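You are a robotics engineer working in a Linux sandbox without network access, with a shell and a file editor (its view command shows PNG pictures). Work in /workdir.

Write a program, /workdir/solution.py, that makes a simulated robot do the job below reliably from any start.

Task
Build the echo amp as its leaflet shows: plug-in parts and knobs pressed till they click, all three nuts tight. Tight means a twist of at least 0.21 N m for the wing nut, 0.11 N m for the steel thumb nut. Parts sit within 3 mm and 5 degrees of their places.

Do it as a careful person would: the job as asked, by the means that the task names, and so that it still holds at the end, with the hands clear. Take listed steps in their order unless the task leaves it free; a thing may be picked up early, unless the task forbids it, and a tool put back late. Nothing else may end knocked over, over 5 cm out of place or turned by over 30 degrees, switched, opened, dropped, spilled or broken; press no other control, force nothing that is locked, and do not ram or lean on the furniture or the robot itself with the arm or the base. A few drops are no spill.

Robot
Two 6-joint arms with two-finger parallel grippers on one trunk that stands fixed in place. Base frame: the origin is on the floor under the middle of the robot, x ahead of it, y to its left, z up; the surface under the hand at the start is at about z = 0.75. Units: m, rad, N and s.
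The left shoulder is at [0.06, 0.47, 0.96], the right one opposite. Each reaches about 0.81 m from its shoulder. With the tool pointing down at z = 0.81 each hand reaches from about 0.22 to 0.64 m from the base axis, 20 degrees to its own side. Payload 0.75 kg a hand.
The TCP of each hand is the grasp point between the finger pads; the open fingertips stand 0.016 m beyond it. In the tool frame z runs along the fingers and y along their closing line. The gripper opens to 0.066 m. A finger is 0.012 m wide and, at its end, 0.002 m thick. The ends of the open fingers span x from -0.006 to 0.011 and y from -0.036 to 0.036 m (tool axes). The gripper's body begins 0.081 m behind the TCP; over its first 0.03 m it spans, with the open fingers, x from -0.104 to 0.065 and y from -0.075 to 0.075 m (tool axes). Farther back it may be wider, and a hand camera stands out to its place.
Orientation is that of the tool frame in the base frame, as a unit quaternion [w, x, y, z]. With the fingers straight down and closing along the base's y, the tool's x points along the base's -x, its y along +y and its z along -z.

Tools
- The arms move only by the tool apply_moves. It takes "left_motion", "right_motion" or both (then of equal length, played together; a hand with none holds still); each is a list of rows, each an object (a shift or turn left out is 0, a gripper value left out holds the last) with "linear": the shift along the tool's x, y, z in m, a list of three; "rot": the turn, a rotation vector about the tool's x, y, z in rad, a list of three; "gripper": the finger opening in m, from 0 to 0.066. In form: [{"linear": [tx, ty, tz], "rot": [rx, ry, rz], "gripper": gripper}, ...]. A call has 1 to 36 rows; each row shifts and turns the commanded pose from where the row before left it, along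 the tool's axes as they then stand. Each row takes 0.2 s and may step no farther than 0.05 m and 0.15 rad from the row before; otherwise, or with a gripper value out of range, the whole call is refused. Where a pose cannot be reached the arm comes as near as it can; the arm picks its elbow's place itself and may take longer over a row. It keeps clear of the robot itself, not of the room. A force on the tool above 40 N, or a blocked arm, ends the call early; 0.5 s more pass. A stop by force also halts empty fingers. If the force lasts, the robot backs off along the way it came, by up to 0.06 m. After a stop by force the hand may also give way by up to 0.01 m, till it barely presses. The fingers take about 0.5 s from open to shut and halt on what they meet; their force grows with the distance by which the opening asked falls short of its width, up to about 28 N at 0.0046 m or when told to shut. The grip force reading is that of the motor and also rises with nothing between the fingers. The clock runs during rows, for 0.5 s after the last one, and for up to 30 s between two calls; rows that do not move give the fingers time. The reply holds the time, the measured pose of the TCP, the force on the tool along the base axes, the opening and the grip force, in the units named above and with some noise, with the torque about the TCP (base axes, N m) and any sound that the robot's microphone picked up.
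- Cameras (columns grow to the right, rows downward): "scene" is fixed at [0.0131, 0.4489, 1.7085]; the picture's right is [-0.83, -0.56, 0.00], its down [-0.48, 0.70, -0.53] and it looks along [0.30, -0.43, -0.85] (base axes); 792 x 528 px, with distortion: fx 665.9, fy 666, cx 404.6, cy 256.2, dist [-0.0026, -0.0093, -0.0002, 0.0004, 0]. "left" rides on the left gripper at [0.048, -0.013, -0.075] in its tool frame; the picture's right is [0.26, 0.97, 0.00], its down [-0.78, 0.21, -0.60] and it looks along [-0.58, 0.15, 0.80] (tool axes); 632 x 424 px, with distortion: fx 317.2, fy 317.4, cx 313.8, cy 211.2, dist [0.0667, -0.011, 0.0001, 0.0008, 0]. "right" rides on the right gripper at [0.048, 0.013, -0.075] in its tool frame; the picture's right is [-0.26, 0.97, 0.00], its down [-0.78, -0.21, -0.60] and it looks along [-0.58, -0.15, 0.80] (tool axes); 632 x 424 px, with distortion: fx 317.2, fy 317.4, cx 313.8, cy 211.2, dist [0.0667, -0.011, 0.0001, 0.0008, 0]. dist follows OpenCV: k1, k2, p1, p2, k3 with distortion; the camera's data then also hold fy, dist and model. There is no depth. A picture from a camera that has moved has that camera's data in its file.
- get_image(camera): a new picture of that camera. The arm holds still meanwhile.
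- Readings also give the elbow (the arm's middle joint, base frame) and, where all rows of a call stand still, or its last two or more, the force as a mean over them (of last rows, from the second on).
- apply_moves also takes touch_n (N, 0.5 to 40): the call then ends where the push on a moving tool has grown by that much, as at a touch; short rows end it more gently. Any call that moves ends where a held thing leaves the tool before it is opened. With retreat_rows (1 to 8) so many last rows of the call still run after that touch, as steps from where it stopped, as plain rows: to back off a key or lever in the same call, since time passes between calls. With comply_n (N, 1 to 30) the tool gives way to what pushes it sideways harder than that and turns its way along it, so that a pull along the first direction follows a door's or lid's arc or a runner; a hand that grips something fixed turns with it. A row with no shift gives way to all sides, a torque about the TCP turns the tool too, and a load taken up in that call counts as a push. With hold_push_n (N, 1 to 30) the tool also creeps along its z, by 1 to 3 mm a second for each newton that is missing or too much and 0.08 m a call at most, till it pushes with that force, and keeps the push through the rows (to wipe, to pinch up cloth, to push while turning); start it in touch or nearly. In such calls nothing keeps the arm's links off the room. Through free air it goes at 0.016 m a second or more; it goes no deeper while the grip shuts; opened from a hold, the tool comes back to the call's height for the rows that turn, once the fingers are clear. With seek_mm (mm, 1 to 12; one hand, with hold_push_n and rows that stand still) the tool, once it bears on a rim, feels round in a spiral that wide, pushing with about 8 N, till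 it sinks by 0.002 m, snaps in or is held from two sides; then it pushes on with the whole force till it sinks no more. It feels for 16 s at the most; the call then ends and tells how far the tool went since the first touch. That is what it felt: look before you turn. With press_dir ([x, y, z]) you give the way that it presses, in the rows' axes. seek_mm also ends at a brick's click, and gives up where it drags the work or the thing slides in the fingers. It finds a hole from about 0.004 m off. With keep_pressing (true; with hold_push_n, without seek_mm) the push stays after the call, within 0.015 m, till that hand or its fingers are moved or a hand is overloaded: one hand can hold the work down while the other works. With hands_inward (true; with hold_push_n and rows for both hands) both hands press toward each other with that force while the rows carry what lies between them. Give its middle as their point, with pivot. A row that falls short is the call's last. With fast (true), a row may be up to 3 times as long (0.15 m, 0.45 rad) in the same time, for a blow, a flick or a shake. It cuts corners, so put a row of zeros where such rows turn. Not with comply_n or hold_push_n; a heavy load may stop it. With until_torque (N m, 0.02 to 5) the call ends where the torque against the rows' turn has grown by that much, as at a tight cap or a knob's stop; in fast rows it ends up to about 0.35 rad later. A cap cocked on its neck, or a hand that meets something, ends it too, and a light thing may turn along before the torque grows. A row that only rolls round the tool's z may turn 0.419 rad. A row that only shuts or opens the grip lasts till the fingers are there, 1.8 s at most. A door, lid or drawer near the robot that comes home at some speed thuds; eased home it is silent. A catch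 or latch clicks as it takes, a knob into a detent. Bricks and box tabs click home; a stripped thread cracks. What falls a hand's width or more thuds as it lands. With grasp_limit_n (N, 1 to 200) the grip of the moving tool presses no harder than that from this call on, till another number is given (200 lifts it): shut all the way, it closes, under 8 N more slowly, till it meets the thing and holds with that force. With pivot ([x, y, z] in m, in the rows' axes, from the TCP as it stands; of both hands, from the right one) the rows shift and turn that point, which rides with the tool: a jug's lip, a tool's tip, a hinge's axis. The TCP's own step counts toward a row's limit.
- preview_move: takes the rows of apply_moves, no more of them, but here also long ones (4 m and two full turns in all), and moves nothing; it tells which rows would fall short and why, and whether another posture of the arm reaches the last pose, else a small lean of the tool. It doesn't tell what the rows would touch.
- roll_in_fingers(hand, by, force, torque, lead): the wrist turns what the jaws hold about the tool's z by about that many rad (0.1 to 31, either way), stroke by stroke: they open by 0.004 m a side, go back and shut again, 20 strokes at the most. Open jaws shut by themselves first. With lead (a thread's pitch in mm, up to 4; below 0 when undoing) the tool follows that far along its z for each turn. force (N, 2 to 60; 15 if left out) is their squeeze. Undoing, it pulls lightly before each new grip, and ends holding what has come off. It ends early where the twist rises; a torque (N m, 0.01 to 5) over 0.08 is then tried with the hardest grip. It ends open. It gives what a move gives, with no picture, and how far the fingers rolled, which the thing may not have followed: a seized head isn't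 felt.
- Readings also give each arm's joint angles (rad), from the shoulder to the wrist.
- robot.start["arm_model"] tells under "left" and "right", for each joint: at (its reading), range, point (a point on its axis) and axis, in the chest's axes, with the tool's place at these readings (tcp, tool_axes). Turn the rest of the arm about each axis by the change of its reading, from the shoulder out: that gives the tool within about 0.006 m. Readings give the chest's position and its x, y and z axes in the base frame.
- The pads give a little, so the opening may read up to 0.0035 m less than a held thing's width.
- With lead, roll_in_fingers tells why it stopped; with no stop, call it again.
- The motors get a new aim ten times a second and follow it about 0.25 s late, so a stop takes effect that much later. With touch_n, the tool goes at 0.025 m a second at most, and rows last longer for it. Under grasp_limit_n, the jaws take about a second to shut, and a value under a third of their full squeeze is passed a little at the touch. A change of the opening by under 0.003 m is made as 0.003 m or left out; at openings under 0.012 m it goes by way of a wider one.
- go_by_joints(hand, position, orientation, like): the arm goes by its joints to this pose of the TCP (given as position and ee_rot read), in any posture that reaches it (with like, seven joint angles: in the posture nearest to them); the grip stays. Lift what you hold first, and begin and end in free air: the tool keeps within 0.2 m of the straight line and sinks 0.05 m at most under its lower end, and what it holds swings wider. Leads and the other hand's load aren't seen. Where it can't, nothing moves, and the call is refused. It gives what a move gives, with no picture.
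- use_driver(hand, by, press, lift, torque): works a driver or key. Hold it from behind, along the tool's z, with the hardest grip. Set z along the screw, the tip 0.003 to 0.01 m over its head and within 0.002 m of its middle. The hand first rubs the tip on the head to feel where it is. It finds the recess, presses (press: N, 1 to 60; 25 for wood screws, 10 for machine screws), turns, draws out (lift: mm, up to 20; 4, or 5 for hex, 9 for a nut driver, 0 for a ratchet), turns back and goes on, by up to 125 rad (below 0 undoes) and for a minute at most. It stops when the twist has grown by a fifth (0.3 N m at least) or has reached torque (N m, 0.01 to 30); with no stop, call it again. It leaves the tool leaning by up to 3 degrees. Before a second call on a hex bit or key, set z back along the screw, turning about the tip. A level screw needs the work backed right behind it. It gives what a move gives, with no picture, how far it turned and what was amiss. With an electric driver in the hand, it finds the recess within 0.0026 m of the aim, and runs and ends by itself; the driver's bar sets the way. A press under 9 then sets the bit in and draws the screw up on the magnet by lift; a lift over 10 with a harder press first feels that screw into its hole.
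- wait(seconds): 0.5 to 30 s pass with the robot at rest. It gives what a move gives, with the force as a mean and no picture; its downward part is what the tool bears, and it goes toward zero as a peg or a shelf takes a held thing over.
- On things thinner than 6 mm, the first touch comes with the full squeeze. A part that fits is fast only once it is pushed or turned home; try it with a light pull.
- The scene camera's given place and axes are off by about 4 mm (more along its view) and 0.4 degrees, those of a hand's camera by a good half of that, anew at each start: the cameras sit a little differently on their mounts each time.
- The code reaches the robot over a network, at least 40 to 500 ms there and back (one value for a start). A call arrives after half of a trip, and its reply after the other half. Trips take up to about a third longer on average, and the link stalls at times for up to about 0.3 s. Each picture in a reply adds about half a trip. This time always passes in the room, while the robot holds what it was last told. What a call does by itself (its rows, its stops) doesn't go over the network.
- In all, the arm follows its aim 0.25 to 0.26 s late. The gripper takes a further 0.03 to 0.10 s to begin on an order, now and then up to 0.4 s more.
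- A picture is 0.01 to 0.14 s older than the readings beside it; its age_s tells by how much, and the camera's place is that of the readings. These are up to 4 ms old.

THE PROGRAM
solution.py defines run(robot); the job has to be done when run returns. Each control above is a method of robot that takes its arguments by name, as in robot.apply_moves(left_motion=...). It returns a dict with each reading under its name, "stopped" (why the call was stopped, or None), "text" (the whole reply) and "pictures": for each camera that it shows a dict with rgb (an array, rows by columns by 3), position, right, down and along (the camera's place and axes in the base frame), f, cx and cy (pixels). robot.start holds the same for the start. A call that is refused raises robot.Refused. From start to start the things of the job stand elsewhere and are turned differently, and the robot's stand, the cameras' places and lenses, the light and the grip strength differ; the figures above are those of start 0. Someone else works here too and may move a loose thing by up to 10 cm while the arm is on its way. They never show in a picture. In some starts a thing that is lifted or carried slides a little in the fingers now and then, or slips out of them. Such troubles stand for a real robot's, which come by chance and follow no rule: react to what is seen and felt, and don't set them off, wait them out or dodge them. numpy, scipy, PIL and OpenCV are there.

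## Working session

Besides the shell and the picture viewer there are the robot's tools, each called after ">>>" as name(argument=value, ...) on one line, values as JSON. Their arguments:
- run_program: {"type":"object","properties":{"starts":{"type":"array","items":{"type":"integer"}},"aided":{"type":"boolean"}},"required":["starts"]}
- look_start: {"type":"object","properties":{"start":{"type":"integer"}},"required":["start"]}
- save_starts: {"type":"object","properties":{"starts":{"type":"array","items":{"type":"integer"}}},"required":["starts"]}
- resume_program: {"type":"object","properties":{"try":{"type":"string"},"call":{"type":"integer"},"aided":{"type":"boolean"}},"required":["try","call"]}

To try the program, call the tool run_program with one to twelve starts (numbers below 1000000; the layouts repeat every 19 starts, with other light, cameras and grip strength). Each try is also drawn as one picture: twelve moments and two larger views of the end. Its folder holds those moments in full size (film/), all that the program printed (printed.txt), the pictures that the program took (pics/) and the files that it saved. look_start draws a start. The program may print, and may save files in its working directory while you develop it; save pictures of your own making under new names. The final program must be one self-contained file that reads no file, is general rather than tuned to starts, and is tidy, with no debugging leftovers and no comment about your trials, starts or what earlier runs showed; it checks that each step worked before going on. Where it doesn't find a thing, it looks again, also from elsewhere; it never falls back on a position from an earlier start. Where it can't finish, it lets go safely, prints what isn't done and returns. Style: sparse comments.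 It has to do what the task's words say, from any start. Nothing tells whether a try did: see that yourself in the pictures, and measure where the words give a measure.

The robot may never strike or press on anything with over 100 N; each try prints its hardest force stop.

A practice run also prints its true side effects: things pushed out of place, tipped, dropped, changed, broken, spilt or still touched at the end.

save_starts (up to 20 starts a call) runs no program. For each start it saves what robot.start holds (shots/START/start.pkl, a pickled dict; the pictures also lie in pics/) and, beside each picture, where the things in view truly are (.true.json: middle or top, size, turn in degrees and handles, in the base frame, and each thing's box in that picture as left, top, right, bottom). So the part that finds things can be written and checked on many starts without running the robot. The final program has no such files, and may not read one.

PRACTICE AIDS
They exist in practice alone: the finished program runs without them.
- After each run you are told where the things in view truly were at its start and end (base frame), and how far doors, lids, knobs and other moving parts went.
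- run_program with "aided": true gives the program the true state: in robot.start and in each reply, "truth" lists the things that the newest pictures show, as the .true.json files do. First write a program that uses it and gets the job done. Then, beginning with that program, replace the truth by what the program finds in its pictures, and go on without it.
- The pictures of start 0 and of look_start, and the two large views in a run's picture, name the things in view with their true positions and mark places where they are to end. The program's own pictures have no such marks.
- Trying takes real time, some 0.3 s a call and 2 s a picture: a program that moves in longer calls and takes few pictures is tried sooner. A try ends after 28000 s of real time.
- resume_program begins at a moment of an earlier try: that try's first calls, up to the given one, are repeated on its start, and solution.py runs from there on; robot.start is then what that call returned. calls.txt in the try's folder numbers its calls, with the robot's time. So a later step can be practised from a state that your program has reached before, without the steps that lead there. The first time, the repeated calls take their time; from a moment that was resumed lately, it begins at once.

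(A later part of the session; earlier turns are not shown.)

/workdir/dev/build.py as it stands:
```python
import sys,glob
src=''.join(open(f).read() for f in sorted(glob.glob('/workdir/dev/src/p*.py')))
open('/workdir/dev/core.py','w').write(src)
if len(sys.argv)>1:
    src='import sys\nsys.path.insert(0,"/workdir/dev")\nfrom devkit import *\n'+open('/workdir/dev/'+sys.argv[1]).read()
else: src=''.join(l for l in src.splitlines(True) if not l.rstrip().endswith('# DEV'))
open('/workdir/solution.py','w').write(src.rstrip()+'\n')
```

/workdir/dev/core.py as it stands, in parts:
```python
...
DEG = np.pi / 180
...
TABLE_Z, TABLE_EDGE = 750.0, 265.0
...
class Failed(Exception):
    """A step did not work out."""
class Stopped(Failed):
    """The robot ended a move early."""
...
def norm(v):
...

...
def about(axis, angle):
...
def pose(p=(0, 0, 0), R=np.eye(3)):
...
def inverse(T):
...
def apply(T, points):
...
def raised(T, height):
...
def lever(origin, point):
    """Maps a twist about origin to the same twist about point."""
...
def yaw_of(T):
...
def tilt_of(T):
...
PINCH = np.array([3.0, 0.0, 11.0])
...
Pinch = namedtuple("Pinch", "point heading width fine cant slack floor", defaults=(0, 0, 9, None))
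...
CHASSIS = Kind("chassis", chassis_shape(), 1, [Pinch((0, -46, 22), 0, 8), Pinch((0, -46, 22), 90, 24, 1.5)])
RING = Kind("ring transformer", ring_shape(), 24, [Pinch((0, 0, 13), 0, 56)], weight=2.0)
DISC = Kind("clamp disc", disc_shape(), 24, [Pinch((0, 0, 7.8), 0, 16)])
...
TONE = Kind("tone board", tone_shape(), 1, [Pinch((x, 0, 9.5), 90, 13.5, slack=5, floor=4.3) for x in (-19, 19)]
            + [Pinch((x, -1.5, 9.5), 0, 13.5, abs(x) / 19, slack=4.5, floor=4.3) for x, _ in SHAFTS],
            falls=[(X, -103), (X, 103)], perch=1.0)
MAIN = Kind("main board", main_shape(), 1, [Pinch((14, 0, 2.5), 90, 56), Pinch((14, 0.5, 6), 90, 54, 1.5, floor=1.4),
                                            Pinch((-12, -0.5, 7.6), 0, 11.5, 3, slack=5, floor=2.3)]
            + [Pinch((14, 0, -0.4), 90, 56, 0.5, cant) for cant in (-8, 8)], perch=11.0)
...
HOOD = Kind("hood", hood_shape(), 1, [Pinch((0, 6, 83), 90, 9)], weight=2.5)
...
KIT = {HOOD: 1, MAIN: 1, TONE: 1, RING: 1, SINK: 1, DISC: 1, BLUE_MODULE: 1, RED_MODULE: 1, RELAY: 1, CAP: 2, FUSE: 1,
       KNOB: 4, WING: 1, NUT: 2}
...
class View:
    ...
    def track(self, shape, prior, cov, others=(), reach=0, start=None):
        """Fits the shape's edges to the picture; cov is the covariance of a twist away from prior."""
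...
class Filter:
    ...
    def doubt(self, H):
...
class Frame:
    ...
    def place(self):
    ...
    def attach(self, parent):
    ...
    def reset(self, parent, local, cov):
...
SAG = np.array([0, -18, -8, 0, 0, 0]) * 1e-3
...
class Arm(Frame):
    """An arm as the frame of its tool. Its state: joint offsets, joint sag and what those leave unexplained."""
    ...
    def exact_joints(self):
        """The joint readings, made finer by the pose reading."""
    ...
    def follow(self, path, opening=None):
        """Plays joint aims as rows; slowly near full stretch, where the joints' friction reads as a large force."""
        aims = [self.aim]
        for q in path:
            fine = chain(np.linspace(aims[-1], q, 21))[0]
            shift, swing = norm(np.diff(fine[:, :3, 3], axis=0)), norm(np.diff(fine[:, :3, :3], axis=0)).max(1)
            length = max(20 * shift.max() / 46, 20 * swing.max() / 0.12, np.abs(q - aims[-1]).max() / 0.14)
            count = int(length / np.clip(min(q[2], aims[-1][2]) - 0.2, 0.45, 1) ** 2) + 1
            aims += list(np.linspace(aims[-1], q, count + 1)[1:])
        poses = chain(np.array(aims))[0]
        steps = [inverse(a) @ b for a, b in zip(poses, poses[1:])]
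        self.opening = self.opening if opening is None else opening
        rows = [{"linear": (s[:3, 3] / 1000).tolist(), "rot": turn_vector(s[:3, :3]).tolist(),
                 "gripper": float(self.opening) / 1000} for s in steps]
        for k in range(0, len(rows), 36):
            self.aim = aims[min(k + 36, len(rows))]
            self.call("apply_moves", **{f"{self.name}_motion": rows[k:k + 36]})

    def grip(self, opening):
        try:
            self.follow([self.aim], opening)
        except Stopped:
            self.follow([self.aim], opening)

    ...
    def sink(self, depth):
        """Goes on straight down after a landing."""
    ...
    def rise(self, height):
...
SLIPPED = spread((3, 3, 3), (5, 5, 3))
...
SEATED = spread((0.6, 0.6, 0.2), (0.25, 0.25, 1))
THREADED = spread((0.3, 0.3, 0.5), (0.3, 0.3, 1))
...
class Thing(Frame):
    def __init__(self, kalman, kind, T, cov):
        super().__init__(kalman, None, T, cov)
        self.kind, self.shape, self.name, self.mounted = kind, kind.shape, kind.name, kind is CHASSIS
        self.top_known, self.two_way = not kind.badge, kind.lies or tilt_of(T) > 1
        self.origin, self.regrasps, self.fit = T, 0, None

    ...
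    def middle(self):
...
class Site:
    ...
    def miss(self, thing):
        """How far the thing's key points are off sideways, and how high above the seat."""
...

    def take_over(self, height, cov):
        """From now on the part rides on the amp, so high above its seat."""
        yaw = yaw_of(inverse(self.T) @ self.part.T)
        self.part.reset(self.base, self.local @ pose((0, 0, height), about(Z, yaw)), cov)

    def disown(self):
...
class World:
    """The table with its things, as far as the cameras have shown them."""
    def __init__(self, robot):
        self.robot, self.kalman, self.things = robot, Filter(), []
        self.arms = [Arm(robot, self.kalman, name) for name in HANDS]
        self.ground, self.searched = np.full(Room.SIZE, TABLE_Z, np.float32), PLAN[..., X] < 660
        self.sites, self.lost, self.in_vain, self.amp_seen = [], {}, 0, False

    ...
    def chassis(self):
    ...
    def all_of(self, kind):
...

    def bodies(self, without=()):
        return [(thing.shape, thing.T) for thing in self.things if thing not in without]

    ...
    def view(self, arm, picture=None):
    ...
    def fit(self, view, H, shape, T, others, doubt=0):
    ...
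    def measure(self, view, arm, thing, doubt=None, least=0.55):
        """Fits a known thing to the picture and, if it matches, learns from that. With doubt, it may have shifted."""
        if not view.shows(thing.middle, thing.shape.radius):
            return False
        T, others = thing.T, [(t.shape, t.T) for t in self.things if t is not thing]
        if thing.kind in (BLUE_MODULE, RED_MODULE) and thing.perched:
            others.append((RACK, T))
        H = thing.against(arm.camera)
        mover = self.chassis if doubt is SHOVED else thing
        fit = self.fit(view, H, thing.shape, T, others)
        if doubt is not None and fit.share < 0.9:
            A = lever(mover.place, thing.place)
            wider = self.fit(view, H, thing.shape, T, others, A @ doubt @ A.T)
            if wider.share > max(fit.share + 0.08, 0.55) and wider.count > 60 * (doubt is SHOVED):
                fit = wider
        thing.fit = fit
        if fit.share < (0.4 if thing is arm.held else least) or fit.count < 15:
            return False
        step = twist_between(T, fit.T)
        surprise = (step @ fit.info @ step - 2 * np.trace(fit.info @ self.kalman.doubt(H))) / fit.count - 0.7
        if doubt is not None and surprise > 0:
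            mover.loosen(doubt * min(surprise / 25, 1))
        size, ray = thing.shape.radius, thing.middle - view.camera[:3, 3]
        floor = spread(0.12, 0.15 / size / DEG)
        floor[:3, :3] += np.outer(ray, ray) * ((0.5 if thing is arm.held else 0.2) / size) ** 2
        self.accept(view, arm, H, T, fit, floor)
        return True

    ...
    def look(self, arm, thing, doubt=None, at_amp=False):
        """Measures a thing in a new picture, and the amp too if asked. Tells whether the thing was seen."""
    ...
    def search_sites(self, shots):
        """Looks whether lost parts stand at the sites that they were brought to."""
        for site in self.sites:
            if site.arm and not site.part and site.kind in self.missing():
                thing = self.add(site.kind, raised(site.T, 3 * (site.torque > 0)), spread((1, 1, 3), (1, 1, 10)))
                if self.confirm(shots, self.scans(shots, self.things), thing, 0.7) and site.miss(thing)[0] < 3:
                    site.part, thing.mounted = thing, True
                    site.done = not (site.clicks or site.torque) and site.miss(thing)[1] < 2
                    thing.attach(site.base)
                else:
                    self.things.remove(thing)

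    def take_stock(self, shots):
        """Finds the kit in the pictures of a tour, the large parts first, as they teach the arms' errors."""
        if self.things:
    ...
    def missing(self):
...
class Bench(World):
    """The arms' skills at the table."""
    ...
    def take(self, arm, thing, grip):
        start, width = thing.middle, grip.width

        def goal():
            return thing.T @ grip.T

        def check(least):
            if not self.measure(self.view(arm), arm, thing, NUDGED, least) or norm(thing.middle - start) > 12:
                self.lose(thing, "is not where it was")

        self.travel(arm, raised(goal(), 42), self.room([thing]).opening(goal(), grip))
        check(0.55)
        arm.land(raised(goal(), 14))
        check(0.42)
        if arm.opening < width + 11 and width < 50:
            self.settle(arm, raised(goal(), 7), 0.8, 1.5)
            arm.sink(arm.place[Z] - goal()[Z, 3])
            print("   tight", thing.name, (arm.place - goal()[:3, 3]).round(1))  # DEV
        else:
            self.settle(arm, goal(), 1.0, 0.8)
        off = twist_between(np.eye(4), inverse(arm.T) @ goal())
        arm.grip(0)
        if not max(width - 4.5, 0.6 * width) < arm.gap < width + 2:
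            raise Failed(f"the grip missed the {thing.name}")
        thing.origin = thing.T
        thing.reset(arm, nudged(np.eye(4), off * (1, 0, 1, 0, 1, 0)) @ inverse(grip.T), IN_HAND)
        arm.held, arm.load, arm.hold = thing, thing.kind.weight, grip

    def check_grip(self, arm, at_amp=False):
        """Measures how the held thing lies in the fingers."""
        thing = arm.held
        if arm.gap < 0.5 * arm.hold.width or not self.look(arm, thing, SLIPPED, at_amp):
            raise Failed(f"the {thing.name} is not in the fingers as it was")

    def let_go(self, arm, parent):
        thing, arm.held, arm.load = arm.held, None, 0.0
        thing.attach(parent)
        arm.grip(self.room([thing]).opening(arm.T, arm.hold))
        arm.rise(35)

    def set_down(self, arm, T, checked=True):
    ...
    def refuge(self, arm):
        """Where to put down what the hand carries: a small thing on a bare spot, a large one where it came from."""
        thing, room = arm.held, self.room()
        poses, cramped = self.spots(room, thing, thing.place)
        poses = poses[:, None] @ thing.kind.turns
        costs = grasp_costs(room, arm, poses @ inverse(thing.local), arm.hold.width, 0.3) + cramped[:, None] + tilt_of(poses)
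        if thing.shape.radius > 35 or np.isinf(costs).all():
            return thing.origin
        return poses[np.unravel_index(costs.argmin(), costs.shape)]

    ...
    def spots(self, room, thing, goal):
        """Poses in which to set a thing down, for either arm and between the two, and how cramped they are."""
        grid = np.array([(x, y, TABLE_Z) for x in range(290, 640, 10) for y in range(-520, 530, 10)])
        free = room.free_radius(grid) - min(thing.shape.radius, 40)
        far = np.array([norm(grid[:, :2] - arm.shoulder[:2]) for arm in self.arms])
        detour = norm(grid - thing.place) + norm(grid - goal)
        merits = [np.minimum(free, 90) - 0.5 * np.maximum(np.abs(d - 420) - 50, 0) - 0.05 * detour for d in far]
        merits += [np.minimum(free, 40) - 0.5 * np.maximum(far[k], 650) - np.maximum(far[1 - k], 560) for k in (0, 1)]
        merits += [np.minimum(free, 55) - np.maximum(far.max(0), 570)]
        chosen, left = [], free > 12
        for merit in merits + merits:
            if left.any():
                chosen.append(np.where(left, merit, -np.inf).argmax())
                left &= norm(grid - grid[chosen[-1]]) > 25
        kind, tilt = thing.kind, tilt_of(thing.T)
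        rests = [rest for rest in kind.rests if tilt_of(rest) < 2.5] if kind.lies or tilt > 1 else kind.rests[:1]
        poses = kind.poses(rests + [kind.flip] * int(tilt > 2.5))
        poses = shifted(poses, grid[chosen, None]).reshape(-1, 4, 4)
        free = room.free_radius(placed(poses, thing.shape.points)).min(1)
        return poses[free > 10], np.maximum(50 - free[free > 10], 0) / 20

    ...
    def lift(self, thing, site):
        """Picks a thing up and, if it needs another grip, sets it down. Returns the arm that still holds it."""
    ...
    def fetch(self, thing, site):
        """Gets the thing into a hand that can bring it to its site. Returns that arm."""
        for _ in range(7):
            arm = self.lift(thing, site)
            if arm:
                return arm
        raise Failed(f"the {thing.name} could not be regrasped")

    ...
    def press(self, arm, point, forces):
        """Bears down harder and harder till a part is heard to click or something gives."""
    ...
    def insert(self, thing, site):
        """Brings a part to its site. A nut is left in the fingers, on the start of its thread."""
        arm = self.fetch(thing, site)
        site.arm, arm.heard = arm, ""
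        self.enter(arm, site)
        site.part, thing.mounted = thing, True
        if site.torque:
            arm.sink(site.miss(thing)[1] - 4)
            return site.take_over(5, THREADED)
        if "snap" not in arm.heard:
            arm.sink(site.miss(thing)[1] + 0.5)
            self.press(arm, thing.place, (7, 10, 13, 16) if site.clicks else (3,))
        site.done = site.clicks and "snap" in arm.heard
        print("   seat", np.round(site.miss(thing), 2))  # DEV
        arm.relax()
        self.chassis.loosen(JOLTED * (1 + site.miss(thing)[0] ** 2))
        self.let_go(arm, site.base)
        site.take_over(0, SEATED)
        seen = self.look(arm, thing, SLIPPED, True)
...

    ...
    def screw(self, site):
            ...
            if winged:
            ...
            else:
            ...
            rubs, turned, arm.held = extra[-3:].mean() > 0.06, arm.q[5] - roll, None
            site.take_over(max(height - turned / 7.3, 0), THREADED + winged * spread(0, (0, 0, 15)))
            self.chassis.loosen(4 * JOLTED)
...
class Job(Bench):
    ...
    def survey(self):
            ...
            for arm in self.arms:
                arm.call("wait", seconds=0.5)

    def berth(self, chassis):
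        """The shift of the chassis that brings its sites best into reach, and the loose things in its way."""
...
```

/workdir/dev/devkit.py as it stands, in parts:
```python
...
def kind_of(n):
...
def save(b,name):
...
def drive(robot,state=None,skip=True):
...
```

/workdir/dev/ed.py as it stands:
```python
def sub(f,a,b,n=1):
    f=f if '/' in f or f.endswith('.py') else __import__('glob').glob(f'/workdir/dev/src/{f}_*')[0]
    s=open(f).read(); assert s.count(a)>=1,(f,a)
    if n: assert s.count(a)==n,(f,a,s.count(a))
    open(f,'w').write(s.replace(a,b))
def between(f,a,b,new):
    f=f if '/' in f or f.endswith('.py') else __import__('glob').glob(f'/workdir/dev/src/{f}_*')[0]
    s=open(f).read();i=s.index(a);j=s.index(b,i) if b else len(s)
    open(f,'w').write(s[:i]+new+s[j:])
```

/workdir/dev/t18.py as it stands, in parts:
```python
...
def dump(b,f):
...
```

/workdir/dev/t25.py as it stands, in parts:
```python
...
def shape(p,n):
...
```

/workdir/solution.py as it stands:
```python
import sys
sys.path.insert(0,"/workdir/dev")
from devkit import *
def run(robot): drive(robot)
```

```bash
cd /workdir/dev; python3 - <<'EOF'
import re,glob,collections,numpy as np
D=collections.defaultdict(list)
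for f in glob.glob('/workdir/runs/05[57]_start*/log.txt'):
    cur=None
    for l in open(f):
        if l.startswith('====='): cur=l.split(' ',2)[2].strip()
        m=re.match(r'   seat \[\s*([-\d.]+)\s+([-\d.]+)',l)
        if m: D[cur].append((float(m[1]),float(m[2])))
        m=re.match(r'   tight (.*) \[(.*)\]',l)
        if m: D['tight '+m[1]].append((np.hypot(*[float(x) for x in m[2].split()[:2]]),float(m[2].split()[2])))
for k,v in D.items(): v=np.array(v);print(k,len(v),'side',np.percentile(v[:,0],[50,90,100]).round(1),'height',np.percentile(v[:,1],[0,50,90,100]).round(1))
EOF
cat > _p.py <<'EOF'
from ed import *
sub('p8','''            A = lever(mover.place, thing.place)
            wider = self.fit(view, H, thing.shape, T, others, A @ doubt @ A.T)
''','''            A = lever(mover.place, thing.place)
            fits = [self.fit(view, H, thing.shape, T, others, A @ doubt @ A.T)]
            fits += [view.track(thing.shape, T, self.kalman.doubt(H) + doubt, others, start=raised(T, -sag))
                     for sag in (0, 4, 8, 12) if thing is arm.held]
            wider = max(fits, key=lambda fit: fit.share * min(fit.count, 30))
''')
sub('p8','self.origin, self.regrasps, self.fit = T, 0, None','self.regrasps, self.fit = 0, None')
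sub('p8','self.sites, self.lost, self.in_vain, self.amp_seen = [], {}, 0, False','self.sites, self.origins, self.lost, self.in_vain, self.amp_seen = [], {}, {}, 0, False')
sub('p8','''    def bodies(self, without=()):''','''    def on_amp(self, thing):
        points = apply(inverse(self.chassis.T) @ thing.T, thing.shape.points)
        return (np.abs(points[:, :2]) < CHASSIS.shape.high[:2] - 5).all(1).any()

    def bodies(self, without=()):''')
sub('p9','''        thing.origin = thing.T
''','''        if thing.kind not in self.origins or not self.on_amp(thing):
            self.origins[thing.kind] = thing.T
''')
sub('p9','            return thing.origin\n','            return self.origins[thing.kind]\n')
between('p9','        thing = arm.held\n        if arm.gap < 0.5 * arm.hold.width or not self.look','    def let_go','''        thing = arm.held
        seen = self.look(arm, thing, SLIPPED, at_amp)
        slid = norm(apply(thing.local @ arm.hold.T, PINCH) - PINCH)
        print("   slid", round(slid, 1), round(arm.gap, 1)) if slid > 3 else None  # DEV
        if not seen or slid > 7 or arm.gap < 0.5 * arm.hold.width:
            raise Failed(f"the {thing.name} is not in the fingers as it was")

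''')
sub('p9','''        thing = arm.held
        for _ in range(2):
            if arm.held and not thing.mounted and arm.gap > 0.5 * arm.hold.width:
                with suppress(Failed):
                    arm.rise(25)
                    self.set_down(arm, self.refuge(arm), checked=False)
''','''        thing = arm.held
        for _ in range(2):
            with suppress(Failed):
                arm.pause()
                if arm.held and not thing.mounted and arm.gap > 1.5:
                    arm.rise(25)
                    self.set_down(arm, self.refuge(arm), checked=False)
''')
sub('p5','''    def grip(self, opening):''','''    def pause(self):
        self.call("wait", seconds=0.5)

    def grip(self, opening):''')
sub('pA','arm.call("wait", seconds=0.5)','arm.pause()')
sub('p9','''        grid = np.array([(x, y, TABLE_Z) for x in range(290''','''        if thing.kind is HOOD and self.on_amp(thing):
            return self.origins[HOOD][None], np.zeros(1)
        grid = np.array([(x, y, TABLE_Z) for x in range(290''')
sub('p9','''            arm = self.lift(thing, site)
            if arm:''','''            hides_amp = thing.kind is HOOD and self.on_amp(thing)
            arm = self.lift(thing, None if hides_amp else site)
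            if arm:''')
sub('p9','''        site.part, thing.mounted = thing, True
        if site.torque:
            arm.sink(site.miss(thing)[1] - 4)
            return site.take_over(5, THREADED)
        if "snap" not in arm.heard:
            arm.sink(site.miss(thing)[1] + 0.5)
            self.press(arm, thing.place, (7, 10, 13, 16) if site.clicks else (3,))
''','''        if site.torque:
            arm.sink(site.miss(thing)[1] - 4)
            return site.adopt(thing, 5, THREADED)
        if "snap" not in arm.heard:
            arm.sink(site.miss(thing)[1] + 0.5)
            self.press(arm, thing.place, (7, 10, 13, 16) if site.clicks else (3,))
        if not site.clicks and site.miss(thing)[1] > 4:
            raise Failed(f"the {thing.name} does not go down to its seat")
        site.part, thing.mounted = thing, True
''')
sub('p9','site.take_over(0, SEATED)','site.adopt(thing, 0, SEATED)')
sub('p9','site.take_over(max(','site.adopt(nut, max(')
sub('p8','''    def take_over(self, height, cov):
        """From now on the part rides on the amp, so high above its seat."""
        yaw = yaw_of(inverse(self.T) @ self.part.T)
        self.part.reset(self.base, self.local @ pose((0, 0, height), about(Z, yaw)), cov)
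''','''    def adopt(self, part, height, cov):
        """From now on the part rides on the amp, so high above its seat."""
        self.part, part.mounted = part, True
        part.reset(self.base, self.local @ pose((0, 0, height), about(Z, yaw_of(inverse(self.T) @ part.T))), cov)
''')
sub('p8','''                    site.part, thing.mounted = thing, True
                    site.done = not (site.clicks or site.torque) and site.miss(thing)[1] < 2
                    thing.attach(site.base)
''','''                    site.adopt(thing, site.miss(thing)[1], SEATED)
                    site.done = not (site.clicks or site.torque) and site.miss(thing)[1] < 2
''')
sub('p2','[Pinch((0, 0, 13), 0, 56)], weight=2.0)','[Pinch((0, 0, 13), 0, 56)], falls=[(X, 90)], weight=2.0)')
sub('p5','''        """Plays joint aims as rows; slowly near full stretch, where the joints' friction reads as a large force."""
        aims = [self.aim]
''','''        """Plays joint aims as rows; slowly with a load, and near full stretch, where friction reads as a large force."""
        aims, fastest = [self.aim], 0.8 if self.held else 1
''')
sub('p5','0.2, 0.45, 1) ** 2) + 1','0.2, 0.45, fastest) ** 2) + 1')
EOF
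python3 _p.py; cat > e17.py <<'EOF'
import random
def run(robot):
    rng=random.Random(int(robot.start['left_position'][0]*1e6+robot.start['right_position'][1]*1e5)+int(robot.start['pictures']['scene']['rgb'].sum()))
    todo={RING,DISC,TONE,MAIN,HOOD};armed=[None];tries={}
    _enter=Bench.enter;_follow=Arm.follow;_leaf=core.leaflet
    def enter(self,arm,site):
        if site.kind in todo: todo.discard(site.kind);armed[0]=rng.uniform(.15,1);self.dropped=site.kind
        try: _enter(self,arm,site)
        finally: armed[0]=None
    Bench.enter=enter
    _call2=Arm.call
    def call(self,control,**k):
        key=self.name+'_motion'
        if armed[0] and key in k and len(k[key])>3:
            rows=k[key];n=max(1,int(armed[0]*len(rows))-1);rows=[dict(r) for r in rows[:n+2]]
            for r in rows[n-1:]: r['gripper']=min(.066,self.gap/1000+.02)
            f=armed[0];armed[0]=None;_call2(self,control,**{key:rows});self.aim=self.exact_joints()+SAG
            print('DROP',self.held.name,round(f,2),self.place.round());self.grip(0);raise Stopped('dropped')
        _call2(self,control,**k)
    Arm.call=call
    def leaflet(ch):
        s=_leaf(ch)
        for x in s: x.done=x.kind not in (RING,DISC,TONE,MAIN,HOOD)
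        return s
    core.leaflet=leaflet
    _ts=World.take_stock
    def take_stock(self,shots):
        k=getattr(self,'dropped',None)
        if k:
            t=SEEN.get(k);print('\nTRUTH tour',self.tours,k.name,t and (np.round(np.array(t['centre'])*1000),t['yaw'],t['tilt'],'amp',(apply(inverse(self.chassis.T),np.array(t['centre'])*1000)).round()))
            pickle.dump((k.name,t),open(f'truth{self.tours}.pkl','wb'));save(self,f'pre{self.tours}')
        _ts(self,shots)
        if k: print('\nFOUND',[(t.middle.round(),round(tilt_of(t.T)/DEG)) for t in self.all_of(k)])
    World.take_stock=take_stock
    SEEN={};_pic=Arm.picture
    def picture(self):
        p=_pic(self)
        for t in self.robot.truth or []: SEEN[kind_of(t['name'])]=t
        return p
    Arm.picture=picture
    _sv=Job.survey
    def survey(self): SEEN.clear();_sv(self)
    Job.survey=survey
    _f=Job.fill
    def fill(self,site):
        tries[site.kind]=tries.get(site.kind,0)+1
        if tries[site.kind]>3 or site.kind in self.missing():
            site.done=True;SUM.append('SKIP '+site.kind.name);KIT.pop(site.kind);self.dropped=None;return
        _f(self,site);self.dropped=None
    Job.fill=fill;Job.most=14
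    Job.berth.__globals__['HOOD']
    drive(robot);print([s for s in SUM if 'dropped' not in s][:-7])
EOF
python3 build.py e17.py
```

```text
ring transformer 19 side [0.6 1.3 1.9] height [-0.5  0.2  0.9  1.1]
clamp disc 19 side [0.4 0.8 0.9] height [-1.  -0.1  0.6  1. ]
tone board 18 side [0.6 1.3 1.7] height [-2.3  0.2  0.5  0.8]
main board 18 side [0.7 1.2 1.3] height [-0.8  0.   0.5  0.6]
fuse 18 side [0.5 1.4 1.7] height [-2.7 -0.9 -0.5 -0.4]
relay 18 side [1.2 1.9 2.2] height [-1.9 -1.1  0.9  1.6]
capacitor 36 side [0.6 1.2 2.6] height [-5.7 -0.4  0.5  1.2]
heat sink 29 side [0.7 1.4 2.3] height [-2.5 -0.9 -0.1  0. ]
blue module 18 side [0.5 1.3 1.5] height [-1.9 -0.6 -0.1  0.3]
red module 18 side [0.5 0.8 0.9] height [-1.7 -0.8 -0.4 -0.1]
hood 18 side [1.1 1.9 3.7] height [-0.6 -0.1  0.5  7.5]
knob 64 side [0.5 0.9 1.6] height [-3.  -0.2  0.7  1.5]
tight tone board 10 side [0.5 0.7 0.8] height [-1.2 -0.6 -0.3 -0.1]
tight main board 1 side [0.5 0.5 0.5] height [0.6 0.6 0.6 0.6]
tight heat sink 5 side [0.8 1.6 1.9] height [-0.7 -0.1  0.5  0.7]
tight wing nut 2 side [0.7 1.1 1.1] height [0.3 0.4 0.6 0.6]
tight fuse 1 side [0.1 0.1 0.1] height [-0.4 -0.4 -0.4 -0.4]
tight clamp disc 1 side [0.5 0.5 0.5] height [1.5 1.5 1.5 1.5]
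tight capacitor 3 side [1.3 1.7 1.8] height [-2.4 -0.6  0.1  0.3]
tight thumb nut 1 side [0.5 0.5 0.5] height [0.4 0.4 0.4 0.4]
```

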